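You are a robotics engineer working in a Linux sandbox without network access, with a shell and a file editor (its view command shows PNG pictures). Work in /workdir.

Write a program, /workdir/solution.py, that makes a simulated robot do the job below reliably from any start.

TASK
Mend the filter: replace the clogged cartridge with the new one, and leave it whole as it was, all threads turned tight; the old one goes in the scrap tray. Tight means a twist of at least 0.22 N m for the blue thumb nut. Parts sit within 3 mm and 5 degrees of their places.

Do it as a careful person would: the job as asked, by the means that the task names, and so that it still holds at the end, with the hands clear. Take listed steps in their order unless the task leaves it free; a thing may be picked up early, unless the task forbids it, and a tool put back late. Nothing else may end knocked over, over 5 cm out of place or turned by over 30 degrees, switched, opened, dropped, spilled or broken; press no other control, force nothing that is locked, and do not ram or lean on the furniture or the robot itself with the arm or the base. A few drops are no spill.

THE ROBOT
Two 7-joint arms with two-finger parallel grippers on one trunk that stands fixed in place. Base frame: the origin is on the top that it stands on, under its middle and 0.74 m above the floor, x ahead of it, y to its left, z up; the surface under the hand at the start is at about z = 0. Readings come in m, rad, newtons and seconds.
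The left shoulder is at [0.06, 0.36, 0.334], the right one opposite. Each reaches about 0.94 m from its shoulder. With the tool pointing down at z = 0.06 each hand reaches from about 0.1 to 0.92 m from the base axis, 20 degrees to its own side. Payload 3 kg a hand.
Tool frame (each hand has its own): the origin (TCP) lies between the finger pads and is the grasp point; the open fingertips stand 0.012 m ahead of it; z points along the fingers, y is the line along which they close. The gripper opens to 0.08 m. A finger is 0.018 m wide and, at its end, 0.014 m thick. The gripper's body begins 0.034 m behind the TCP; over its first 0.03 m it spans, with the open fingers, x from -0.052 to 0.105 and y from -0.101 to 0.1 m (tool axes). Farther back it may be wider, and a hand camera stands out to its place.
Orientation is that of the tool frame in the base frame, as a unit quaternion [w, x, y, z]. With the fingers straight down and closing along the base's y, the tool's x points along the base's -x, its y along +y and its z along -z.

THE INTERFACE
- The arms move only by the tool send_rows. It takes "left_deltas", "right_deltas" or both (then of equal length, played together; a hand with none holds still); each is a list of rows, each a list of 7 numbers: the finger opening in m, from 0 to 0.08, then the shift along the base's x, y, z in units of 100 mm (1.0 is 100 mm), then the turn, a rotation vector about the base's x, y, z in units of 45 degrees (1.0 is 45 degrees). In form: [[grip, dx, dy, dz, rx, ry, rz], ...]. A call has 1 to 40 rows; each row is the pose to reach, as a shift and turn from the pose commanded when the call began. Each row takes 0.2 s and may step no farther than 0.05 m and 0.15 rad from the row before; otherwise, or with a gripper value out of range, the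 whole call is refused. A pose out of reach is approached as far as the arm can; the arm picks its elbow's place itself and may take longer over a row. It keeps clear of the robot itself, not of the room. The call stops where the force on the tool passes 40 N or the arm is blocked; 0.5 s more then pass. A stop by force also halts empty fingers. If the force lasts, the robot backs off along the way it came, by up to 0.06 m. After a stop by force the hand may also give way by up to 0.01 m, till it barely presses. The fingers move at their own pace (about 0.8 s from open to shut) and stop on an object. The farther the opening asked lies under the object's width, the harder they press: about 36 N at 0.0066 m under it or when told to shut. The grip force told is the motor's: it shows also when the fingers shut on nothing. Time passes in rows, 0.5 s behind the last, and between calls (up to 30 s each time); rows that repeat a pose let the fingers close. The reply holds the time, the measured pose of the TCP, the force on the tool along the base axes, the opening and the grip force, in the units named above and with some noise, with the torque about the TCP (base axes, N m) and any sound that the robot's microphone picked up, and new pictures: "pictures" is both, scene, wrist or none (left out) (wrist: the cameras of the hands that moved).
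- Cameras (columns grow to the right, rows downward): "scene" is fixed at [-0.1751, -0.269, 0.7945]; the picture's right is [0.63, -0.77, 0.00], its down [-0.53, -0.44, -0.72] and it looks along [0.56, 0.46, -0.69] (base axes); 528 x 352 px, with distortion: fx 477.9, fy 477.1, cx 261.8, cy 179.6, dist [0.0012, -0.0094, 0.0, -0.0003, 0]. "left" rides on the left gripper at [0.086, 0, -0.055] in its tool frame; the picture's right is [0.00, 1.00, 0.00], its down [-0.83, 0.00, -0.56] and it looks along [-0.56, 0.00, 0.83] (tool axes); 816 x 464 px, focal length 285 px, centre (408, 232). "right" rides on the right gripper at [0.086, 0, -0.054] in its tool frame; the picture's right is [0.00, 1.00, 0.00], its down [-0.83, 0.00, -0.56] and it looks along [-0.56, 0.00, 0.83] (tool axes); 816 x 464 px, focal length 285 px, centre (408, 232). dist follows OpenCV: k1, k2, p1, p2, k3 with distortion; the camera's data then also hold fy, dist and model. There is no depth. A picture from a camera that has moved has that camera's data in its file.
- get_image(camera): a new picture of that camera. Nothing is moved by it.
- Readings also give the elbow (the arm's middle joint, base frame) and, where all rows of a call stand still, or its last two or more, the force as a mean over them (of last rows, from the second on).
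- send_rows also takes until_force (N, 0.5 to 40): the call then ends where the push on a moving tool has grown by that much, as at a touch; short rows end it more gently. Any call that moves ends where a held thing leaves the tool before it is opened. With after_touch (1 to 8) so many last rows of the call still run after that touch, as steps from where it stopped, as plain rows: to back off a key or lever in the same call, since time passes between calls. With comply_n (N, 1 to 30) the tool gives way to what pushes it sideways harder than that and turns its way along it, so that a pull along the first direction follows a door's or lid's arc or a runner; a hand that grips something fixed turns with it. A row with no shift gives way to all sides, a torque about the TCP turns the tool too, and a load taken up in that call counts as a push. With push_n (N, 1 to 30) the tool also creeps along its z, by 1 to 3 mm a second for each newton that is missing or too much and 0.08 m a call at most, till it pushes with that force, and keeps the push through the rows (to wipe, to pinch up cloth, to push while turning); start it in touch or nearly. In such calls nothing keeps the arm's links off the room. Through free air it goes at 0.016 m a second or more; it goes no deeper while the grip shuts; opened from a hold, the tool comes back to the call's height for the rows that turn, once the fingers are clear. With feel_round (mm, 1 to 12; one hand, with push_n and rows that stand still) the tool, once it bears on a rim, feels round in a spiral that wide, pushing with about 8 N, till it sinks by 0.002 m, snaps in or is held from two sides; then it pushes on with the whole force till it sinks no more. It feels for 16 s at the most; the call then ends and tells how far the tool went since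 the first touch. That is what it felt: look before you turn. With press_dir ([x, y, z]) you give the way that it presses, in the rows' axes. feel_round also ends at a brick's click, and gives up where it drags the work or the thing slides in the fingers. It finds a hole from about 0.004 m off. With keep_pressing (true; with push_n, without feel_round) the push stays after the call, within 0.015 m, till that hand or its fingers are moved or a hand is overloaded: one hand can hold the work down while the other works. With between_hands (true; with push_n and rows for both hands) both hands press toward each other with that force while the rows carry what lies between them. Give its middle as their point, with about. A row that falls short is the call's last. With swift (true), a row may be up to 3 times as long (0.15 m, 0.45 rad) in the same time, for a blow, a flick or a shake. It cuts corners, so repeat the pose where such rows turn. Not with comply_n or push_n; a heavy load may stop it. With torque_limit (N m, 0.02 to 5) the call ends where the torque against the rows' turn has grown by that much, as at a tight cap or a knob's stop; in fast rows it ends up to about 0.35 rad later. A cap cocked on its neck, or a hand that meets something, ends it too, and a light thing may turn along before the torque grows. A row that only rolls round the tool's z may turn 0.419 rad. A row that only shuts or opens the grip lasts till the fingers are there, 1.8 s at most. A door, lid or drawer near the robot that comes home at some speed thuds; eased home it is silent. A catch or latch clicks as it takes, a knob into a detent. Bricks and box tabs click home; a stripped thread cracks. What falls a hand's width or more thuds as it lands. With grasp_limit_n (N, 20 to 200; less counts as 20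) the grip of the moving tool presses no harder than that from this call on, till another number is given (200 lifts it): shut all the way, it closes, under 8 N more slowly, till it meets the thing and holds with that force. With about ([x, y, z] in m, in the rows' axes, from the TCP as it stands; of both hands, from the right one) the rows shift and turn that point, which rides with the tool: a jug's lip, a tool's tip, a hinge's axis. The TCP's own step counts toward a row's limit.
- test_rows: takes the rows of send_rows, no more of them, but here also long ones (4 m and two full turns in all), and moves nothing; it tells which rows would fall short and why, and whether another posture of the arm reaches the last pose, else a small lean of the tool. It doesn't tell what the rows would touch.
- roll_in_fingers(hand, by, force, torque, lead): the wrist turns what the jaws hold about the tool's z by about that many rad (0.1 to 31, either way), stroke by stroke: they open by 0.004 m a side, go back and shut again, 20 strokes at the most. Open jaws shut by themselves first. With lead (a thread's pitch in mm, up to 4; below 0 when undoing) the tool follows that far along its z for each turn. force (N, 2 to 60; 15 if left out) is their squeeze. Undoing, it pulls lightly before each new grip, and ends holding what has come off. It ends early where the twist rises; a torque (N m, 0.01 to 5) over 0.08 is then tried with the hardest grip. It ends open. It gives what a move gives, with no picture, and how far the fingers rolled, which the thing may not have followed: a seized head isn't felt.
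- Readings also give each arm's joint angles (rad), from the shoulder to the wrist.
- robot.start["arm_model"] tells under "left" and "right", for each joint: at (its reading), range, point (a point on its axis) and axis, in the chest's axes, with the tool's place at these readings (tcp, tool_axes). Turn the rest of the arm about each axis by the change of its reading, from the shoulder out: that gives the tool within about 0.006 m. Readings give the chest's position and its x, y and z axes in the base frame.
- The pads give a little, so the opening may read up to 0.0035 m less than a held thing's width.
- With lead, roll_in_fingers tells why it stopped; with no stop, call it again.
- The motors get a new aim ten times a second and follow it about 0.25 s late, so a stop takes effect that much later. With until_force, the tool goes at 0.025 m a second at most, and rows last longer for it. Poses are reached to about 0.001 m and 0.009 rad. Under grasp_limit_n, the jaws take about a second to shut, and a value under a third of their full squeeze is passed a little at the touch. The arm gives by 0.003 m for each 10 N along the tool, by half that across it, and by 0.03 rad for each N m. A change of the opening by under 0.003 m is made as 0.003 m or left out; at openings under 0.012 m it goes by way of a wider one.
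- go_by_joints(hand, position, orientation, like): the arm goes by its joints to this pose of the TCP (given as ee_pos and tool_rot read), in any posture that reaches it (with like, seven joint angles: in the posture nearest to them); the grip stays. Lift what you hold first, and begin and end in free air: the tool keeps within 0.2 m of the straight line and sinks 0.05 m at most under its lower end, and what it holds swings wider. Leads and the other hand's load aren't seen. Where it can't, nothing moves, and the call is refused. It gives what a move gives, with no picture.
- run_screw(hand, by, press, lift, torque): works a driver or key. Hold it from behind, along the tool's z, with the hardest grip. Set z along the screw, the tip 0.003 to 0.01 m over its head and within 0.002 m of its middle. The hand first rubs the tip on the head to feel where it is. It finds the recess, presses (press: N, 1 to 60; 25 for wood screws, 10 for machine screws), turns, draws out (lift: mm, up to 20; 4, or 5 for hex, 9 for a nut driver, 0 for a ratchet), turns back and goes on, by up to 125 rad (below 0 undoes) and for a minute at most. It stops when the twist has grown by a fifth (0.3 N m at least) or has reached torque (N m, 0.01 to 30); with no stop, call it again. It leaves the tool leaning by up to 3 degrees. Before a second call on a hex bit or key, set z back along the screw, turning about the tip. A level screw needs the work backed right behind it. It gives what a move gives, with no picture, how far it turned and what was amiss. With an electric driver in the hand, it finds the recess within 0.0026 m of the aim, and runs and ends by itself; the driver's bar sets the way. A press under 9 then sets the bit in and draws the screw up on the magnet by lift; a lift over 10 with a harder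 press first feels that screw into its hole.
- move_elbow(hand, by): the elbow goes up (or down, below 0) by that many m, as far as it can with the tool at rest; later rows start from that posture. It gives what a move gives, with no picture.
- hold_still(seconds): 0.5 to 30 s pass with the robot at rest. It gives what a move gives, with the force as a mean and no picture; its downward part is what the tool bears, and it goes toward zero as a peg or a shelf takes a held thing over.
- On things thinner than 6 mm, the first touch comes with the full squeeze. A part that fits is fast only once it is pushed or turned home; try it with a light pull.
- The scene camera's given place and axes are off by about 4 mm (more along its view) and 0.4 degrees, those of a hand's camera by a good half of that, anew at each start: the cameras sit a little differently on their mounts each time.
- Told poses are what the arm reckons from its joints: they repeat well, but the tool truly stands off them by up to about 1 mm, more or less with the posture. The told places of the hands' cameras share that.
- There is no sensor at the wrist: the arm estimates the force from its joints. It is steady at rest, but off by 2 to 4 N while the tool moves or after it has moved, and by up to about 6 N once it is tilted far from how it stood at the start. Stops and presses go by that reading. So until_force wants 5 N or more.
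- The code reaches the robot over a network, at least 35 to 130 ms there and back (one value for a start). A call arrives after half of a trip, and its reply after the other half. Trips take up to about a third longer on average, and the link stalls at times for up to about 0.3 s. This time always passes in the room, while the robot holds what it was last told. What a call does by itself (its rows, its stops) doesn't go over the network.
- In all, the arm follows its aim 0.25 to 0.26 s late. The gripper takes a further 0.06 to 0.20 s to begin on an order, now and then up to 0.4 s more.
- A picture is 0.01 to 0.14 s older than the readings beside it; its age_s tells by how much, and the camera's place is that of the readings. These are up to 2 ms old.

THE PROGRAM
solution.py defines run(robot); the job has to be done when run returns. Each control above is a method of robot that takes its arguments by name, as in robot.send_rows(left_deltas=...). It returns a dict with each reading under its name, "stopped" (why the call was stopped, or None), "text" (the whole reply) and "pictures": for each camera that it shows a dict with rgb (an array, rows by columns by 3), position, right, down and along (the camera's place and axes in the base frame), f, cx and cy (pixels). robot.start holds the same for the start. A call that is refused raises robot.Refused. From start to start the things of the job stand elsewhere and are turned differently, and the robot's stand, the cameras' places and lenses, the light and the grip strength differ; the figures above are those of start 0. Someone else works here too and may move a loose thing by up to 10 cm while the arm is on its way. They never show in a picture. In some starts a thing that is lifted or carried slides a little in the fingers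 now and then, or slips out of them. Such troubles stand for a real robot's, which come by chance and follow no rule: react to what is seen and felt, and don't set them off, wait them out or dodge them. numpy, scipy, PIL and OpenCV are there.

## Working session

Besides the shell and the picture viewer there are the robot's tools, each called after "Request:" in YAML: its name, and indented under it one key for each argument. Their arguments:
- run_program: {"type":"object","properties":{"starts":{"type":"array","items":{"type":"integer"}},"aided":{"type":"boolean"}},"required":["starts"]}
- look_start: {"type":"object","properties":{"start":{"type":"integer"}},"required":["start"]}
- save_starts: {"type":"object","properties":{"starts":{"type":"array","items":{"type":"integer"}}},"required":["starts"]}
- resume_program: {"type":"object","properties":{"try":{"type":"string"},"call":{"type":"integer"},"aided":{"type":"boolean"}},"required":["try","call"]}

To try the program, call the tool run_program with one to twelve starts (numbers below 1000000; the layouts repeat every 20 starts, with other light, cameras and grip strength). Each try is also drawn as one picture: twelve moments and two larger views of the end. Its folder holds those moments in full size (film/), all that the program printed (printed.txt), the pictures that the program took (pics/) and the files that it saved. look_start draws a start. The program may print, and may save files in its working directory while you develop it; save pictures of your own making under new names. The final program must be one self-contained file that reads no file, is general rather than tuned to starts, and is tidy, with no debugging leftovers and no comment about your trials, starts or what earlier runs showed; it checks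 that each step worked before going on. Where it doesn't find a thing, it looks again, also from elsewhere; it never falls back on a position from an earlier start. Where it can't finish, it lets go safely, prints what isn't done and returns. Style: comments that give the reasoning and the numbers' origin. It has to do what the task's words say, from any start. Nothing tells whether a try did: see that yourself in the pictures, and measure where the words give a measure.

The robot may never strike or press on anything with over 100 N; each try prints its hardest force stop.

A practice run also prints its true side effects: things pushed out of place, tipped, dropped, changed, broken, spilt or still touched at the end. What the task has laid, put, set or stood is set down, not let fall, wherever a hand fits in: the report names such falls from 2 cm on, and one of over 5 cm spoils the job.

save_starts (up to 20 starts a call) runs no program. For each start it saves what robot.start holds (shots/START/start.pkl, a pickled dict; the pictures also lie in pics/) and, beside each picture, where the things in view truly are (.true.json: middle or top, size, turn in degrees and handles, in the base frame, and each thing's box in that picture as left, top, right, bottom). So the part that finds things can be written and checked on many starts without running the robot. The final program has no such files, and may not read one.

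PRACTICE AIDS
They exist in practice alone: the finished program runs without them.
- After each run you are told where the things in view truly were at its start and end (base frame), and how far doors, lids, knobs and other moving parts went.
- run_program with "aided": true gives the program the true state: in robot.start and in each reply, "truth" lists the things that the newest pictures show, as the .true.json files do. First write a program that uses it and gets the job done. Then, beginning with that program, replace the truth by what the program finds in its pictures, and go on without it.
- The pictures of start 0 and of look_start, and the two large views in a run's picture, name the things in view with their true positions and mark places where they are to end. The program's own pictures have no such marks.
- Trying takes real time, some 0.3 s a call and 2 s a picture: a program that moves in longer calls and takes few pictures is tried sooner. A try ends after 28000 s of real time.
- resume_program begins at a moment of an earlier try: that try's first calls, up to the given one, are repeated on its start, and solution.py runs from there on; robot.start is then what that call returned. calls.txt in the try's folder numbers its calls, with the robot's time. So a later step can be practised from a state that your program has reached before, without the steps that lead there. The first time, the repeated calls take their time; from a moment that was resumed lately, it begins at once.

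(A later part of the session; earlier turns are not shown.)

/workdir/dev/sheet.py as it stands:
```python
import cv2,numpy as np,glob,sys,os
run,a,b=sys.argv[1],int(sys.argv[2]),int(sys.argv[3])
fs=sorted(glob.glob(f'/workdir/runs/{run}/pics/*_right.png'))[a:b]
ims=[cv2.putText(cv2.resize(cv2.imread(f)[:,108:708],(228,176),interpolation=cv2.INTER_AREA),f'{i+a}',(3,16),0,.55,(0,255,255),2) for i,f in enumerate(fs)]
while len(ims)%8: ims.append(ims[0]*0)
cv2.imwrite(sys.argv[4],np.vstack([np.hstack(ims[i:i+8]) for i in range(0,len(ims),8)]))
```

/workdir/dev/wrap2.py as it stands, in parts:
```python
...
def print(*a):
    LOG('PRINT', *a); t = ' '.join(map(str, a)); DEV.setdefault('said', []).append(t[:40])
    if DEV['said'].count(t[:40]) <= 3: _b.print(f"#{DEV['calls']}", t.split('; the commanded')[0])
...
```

View /workdir/dev/a.png

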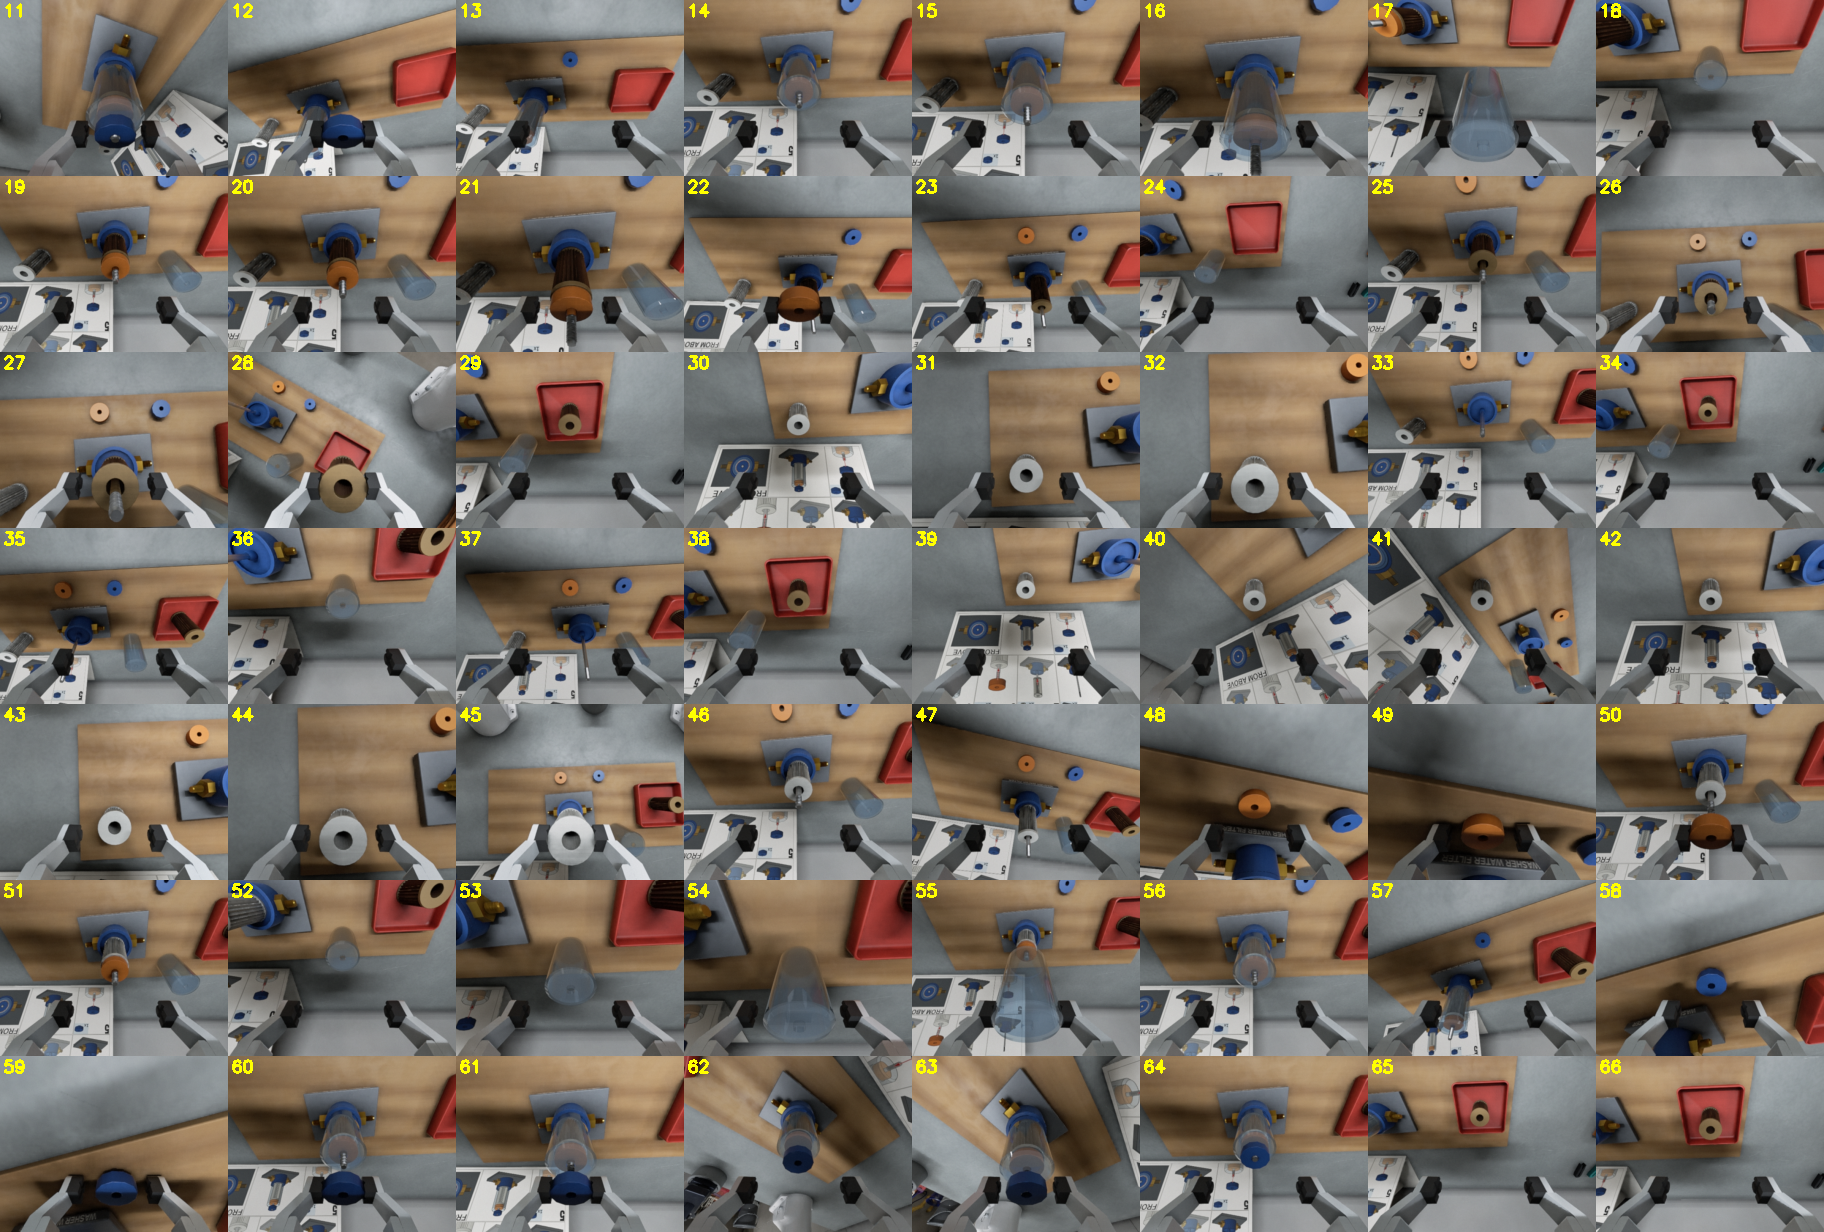

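View /workdir/dev/b.png

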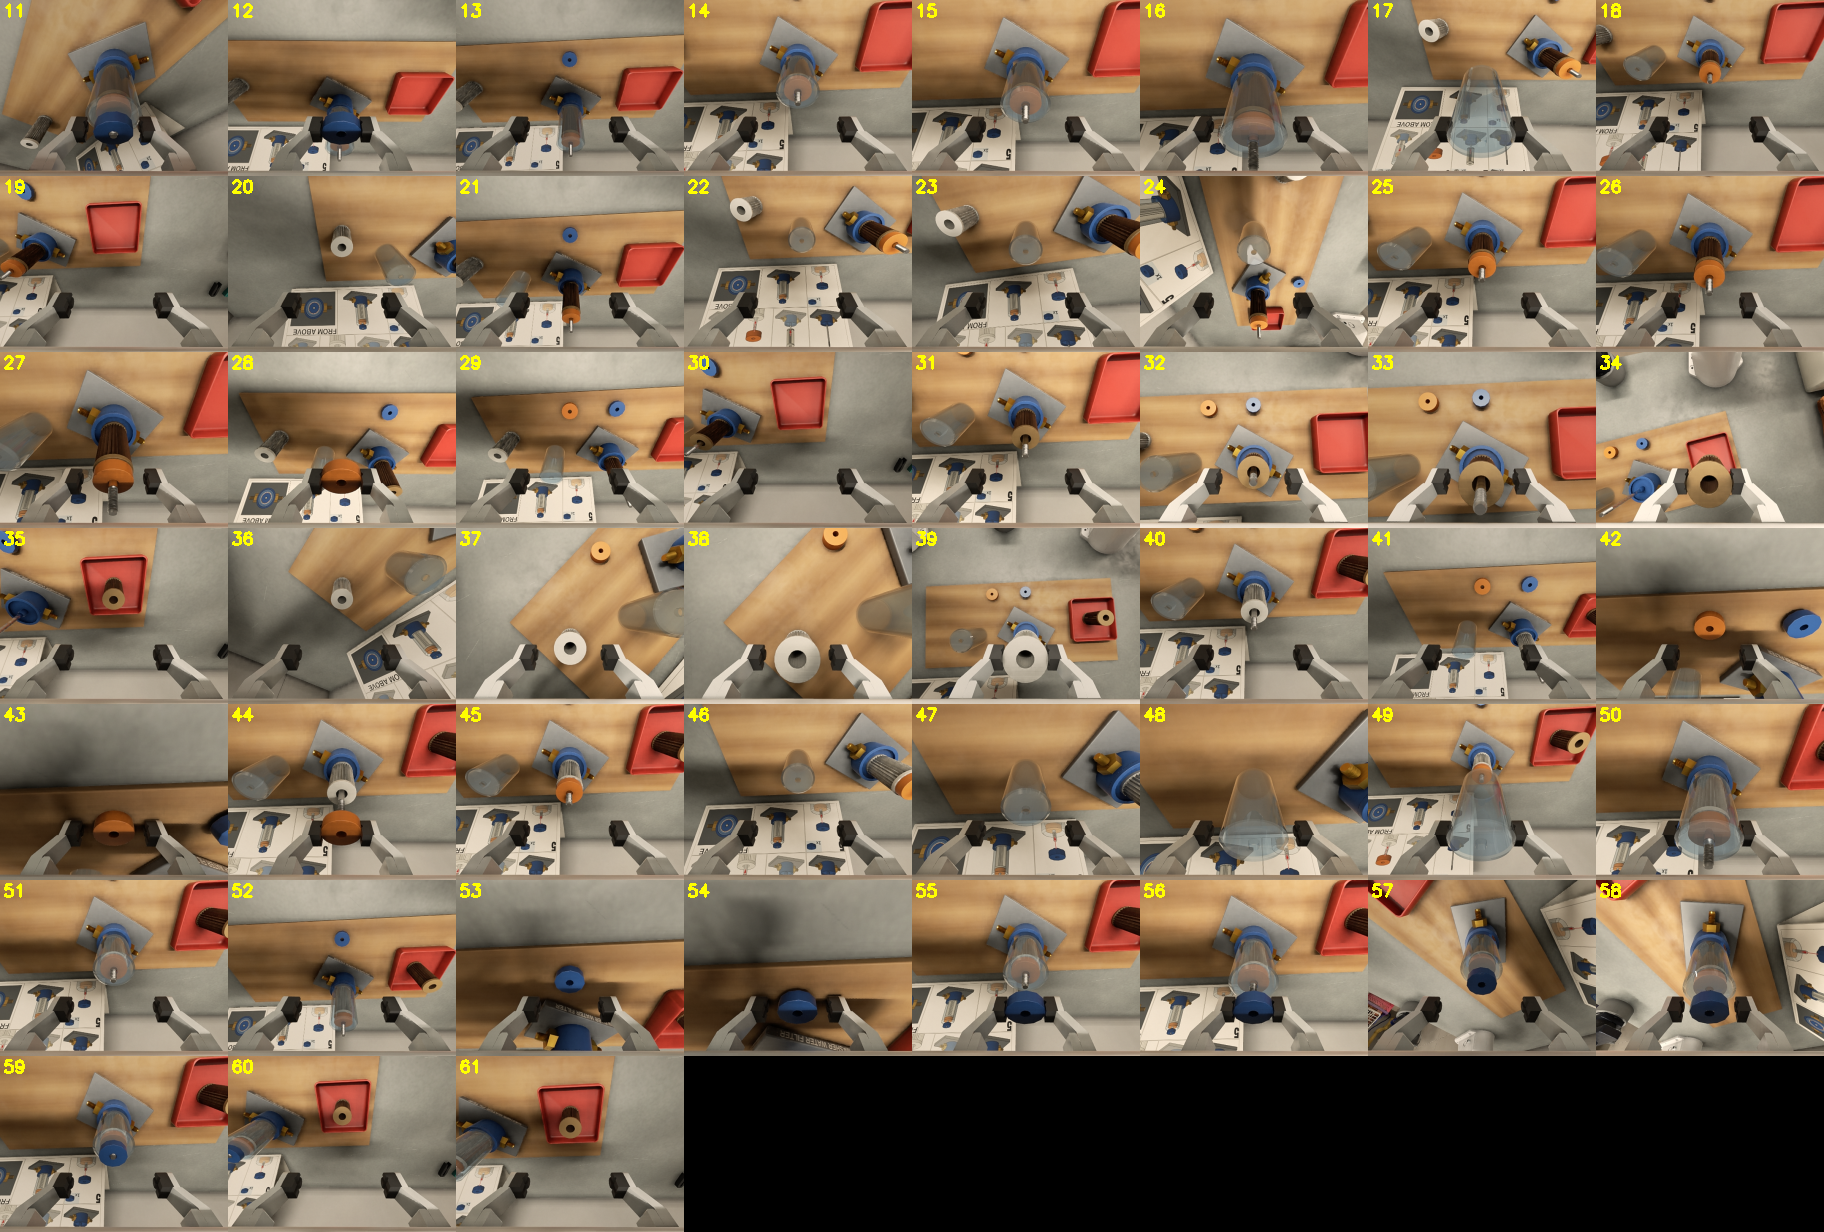

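```bash
cd /workdir; python dev/sheet.py 041_start114 11 51 dev/a.png; python dev/sheet.py 041_start118 11 68 dev/b.png; python dev/sheet.py 041_start117 9 65 dev/o.png
```

```text
(no output)
```

View /workdir/dev/a.png

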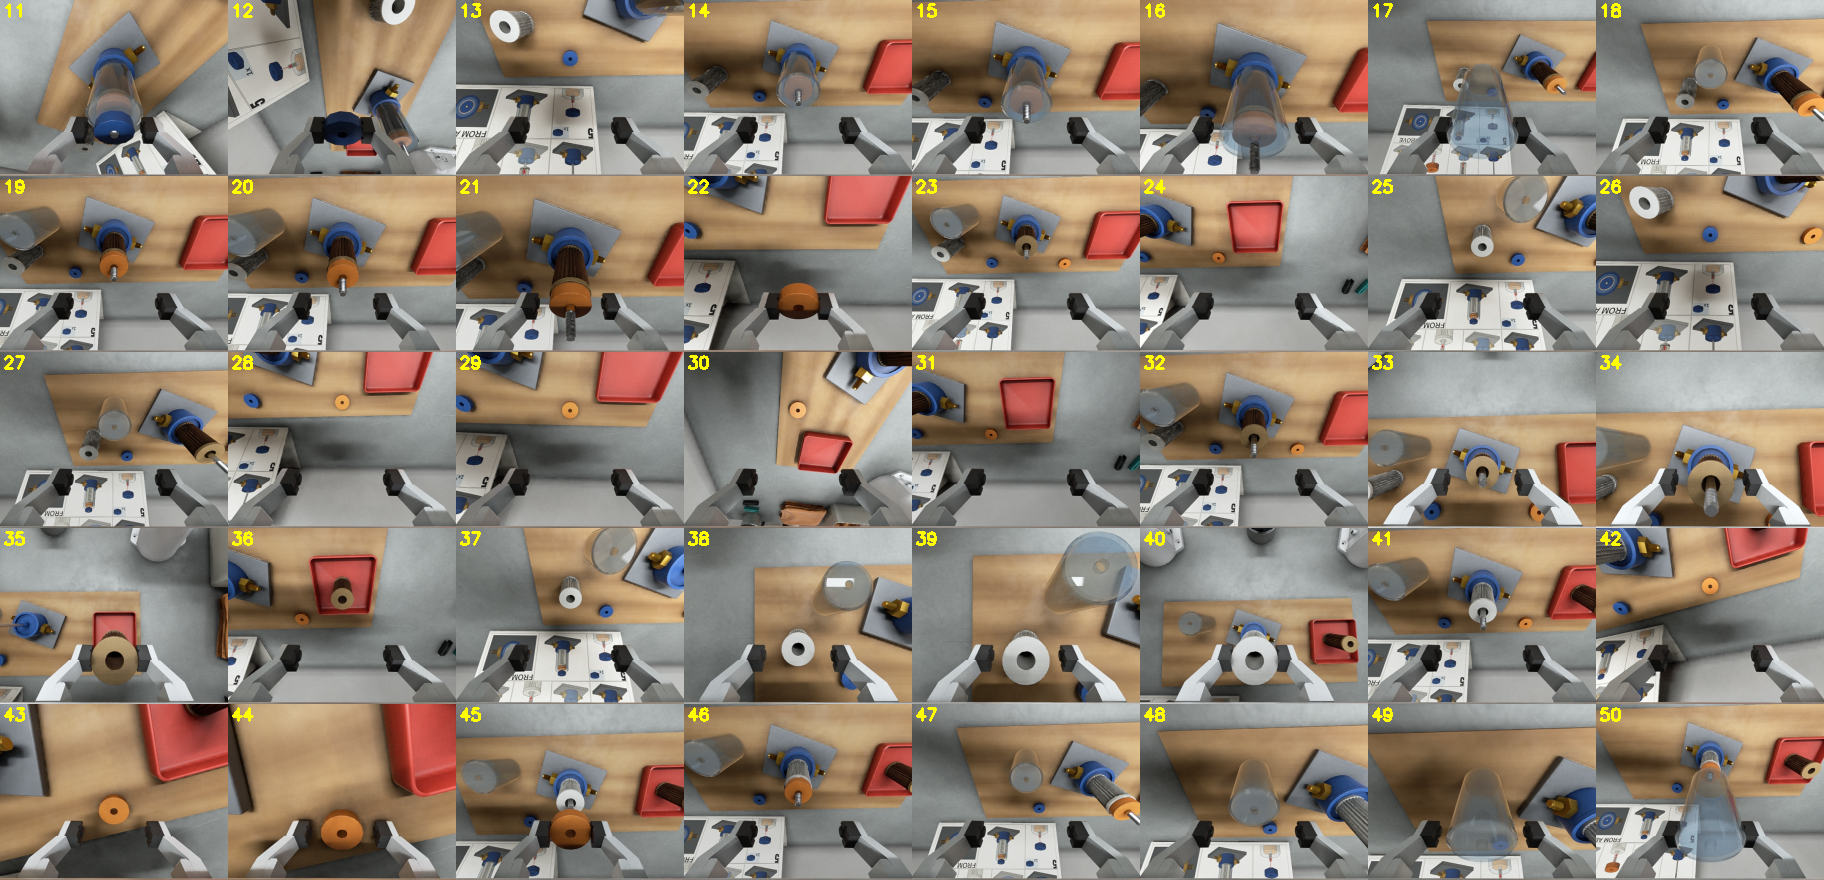

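View /workdir/dev/b.png

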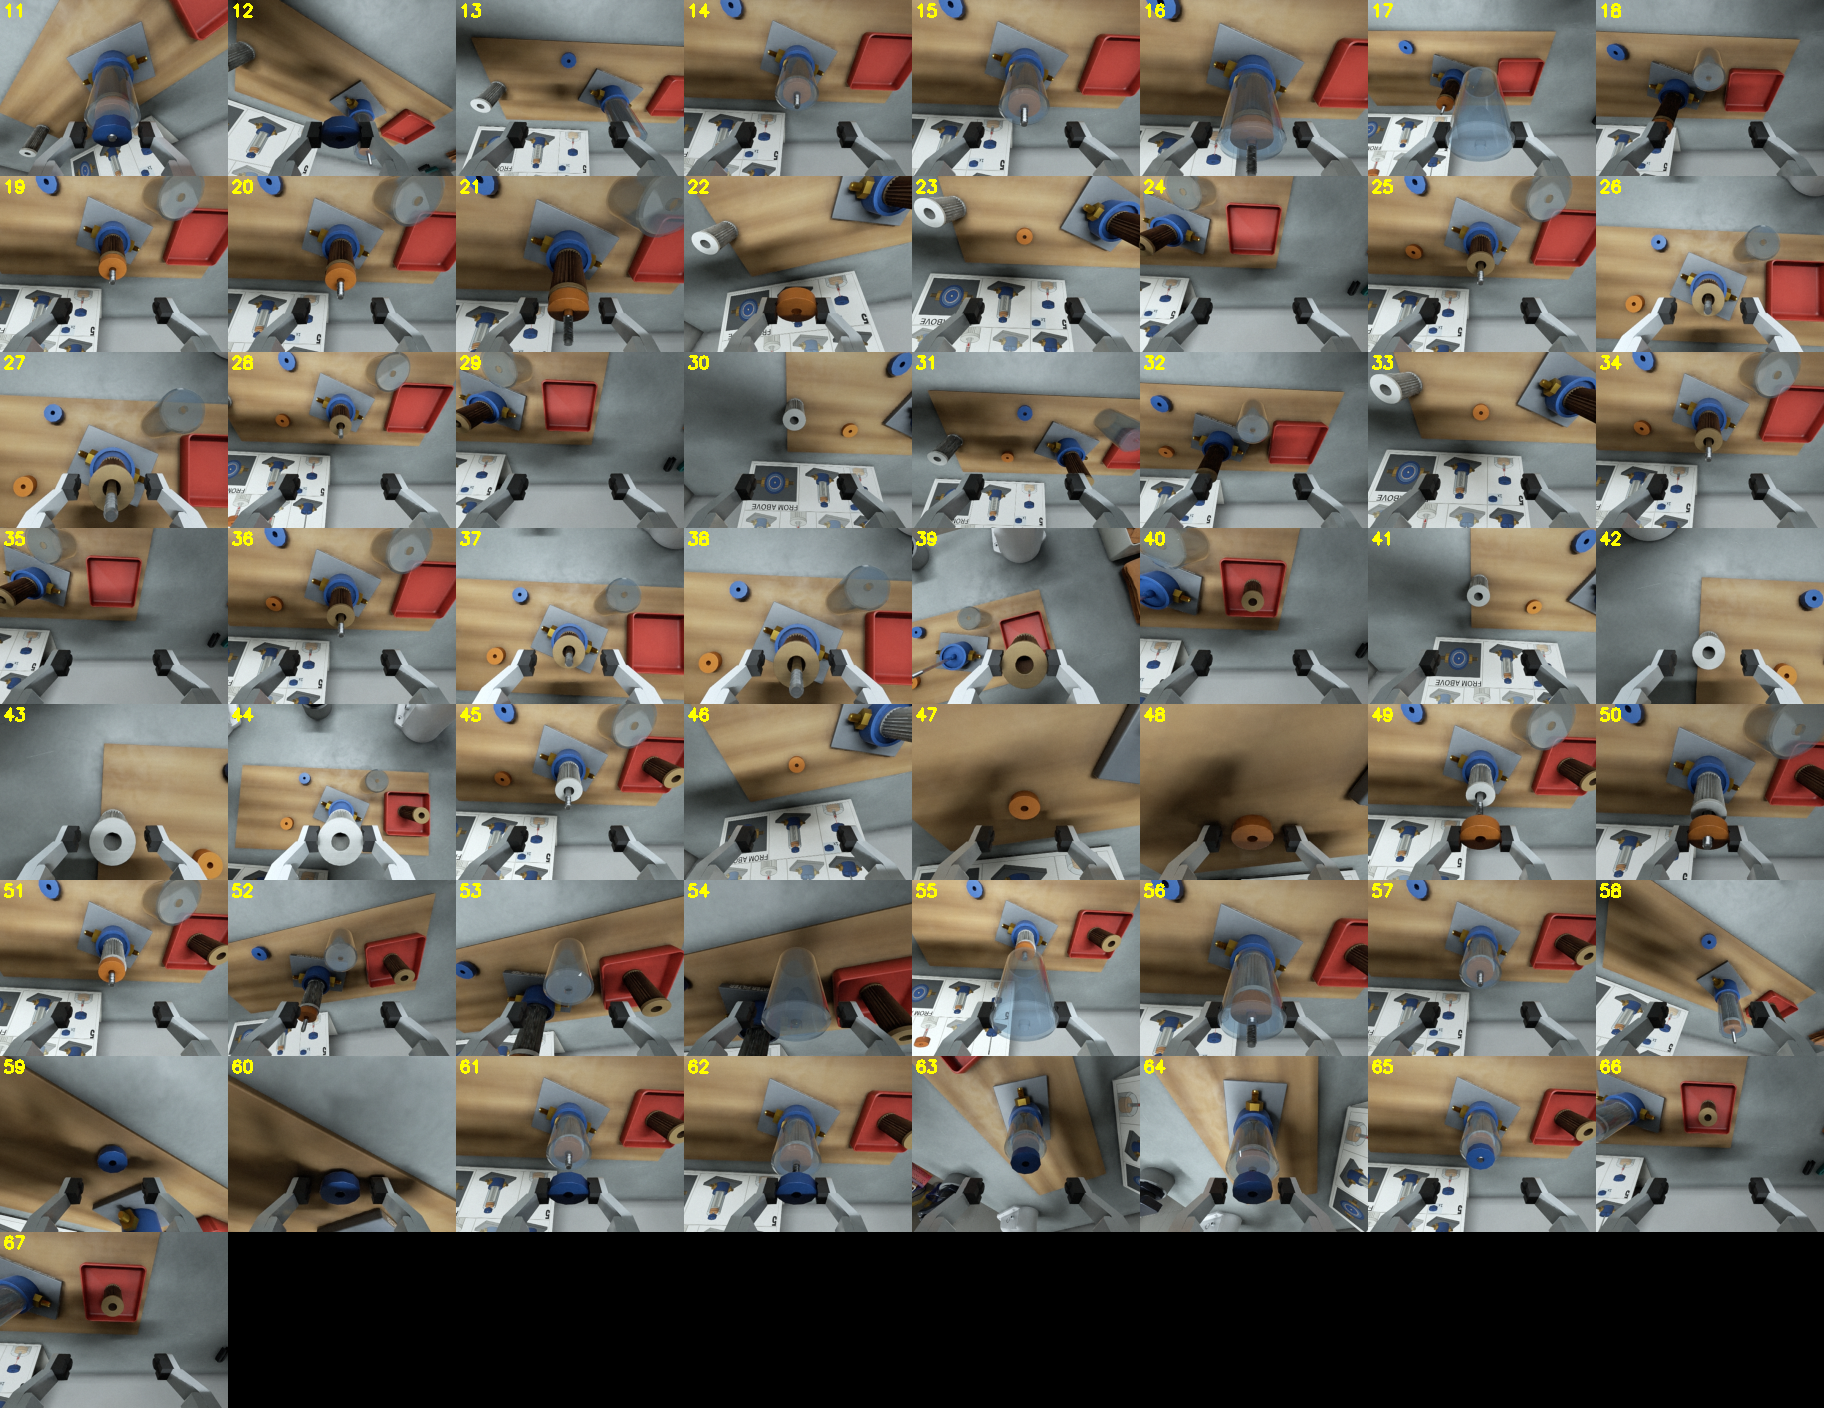

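View /workdir/dev/o.png

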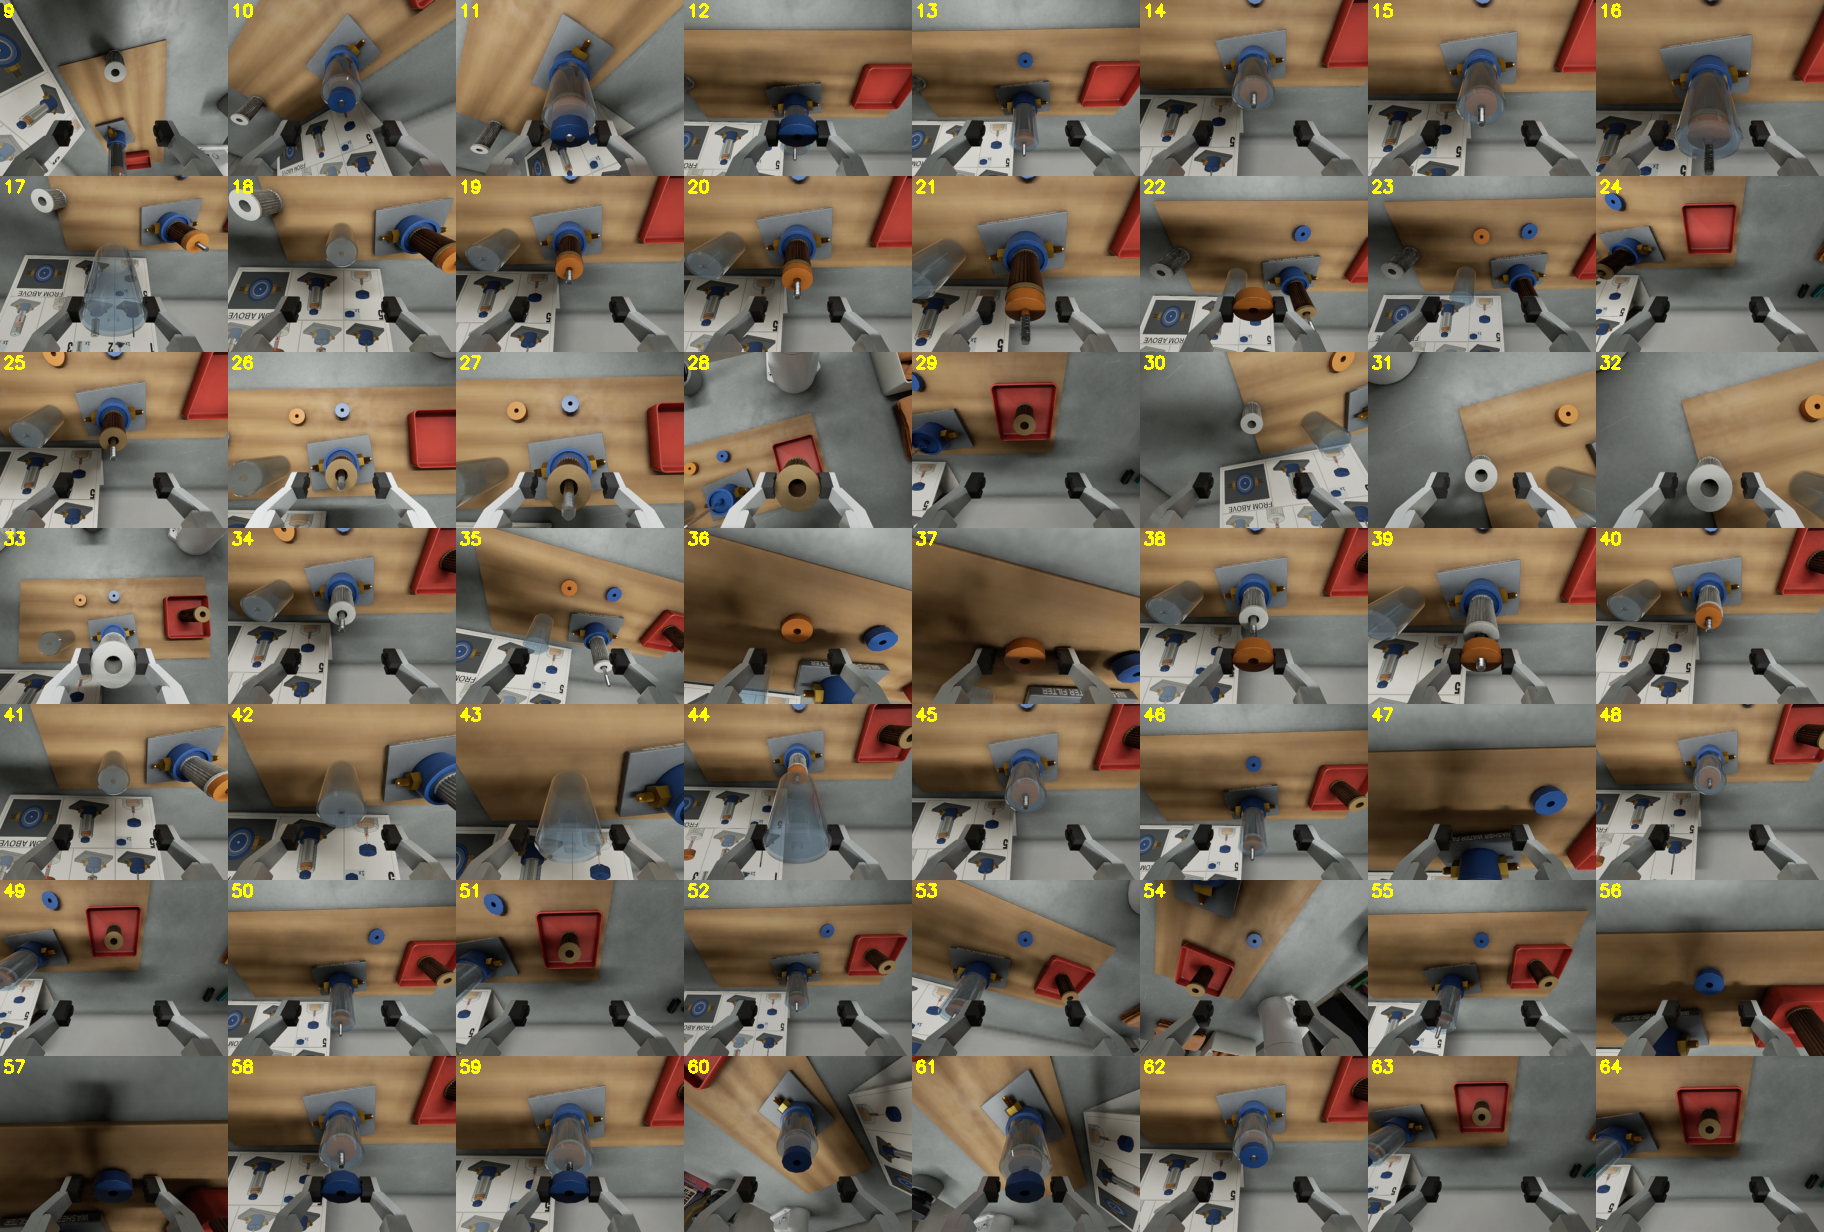

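```bash
cd /workdir; cmp solution.py runs/041_start112/solution.py && cmp solution.py runs/041_start123/solution.py && echo "identical to the tested file"; python -B -c "import solution; print(callable(solution.run))"; grep -n "^import\|^from" solution.py; grep -n -i "open(\|pickle\|truth\|debug\|todo\|trial run\|earlier run" solution.py; wc -l solution.py
```

```text
identical to the tested file
True
7:from collections import Counter, namedtuple
8:from contextlib import suppress
9:from copy import copy
10:from itertools import chain
12:import cv2
13:import numpy as np
14:from scipy.spatial import KDTree
15:from scipy.spatial.transform import Rotation
1585 solution.py
```

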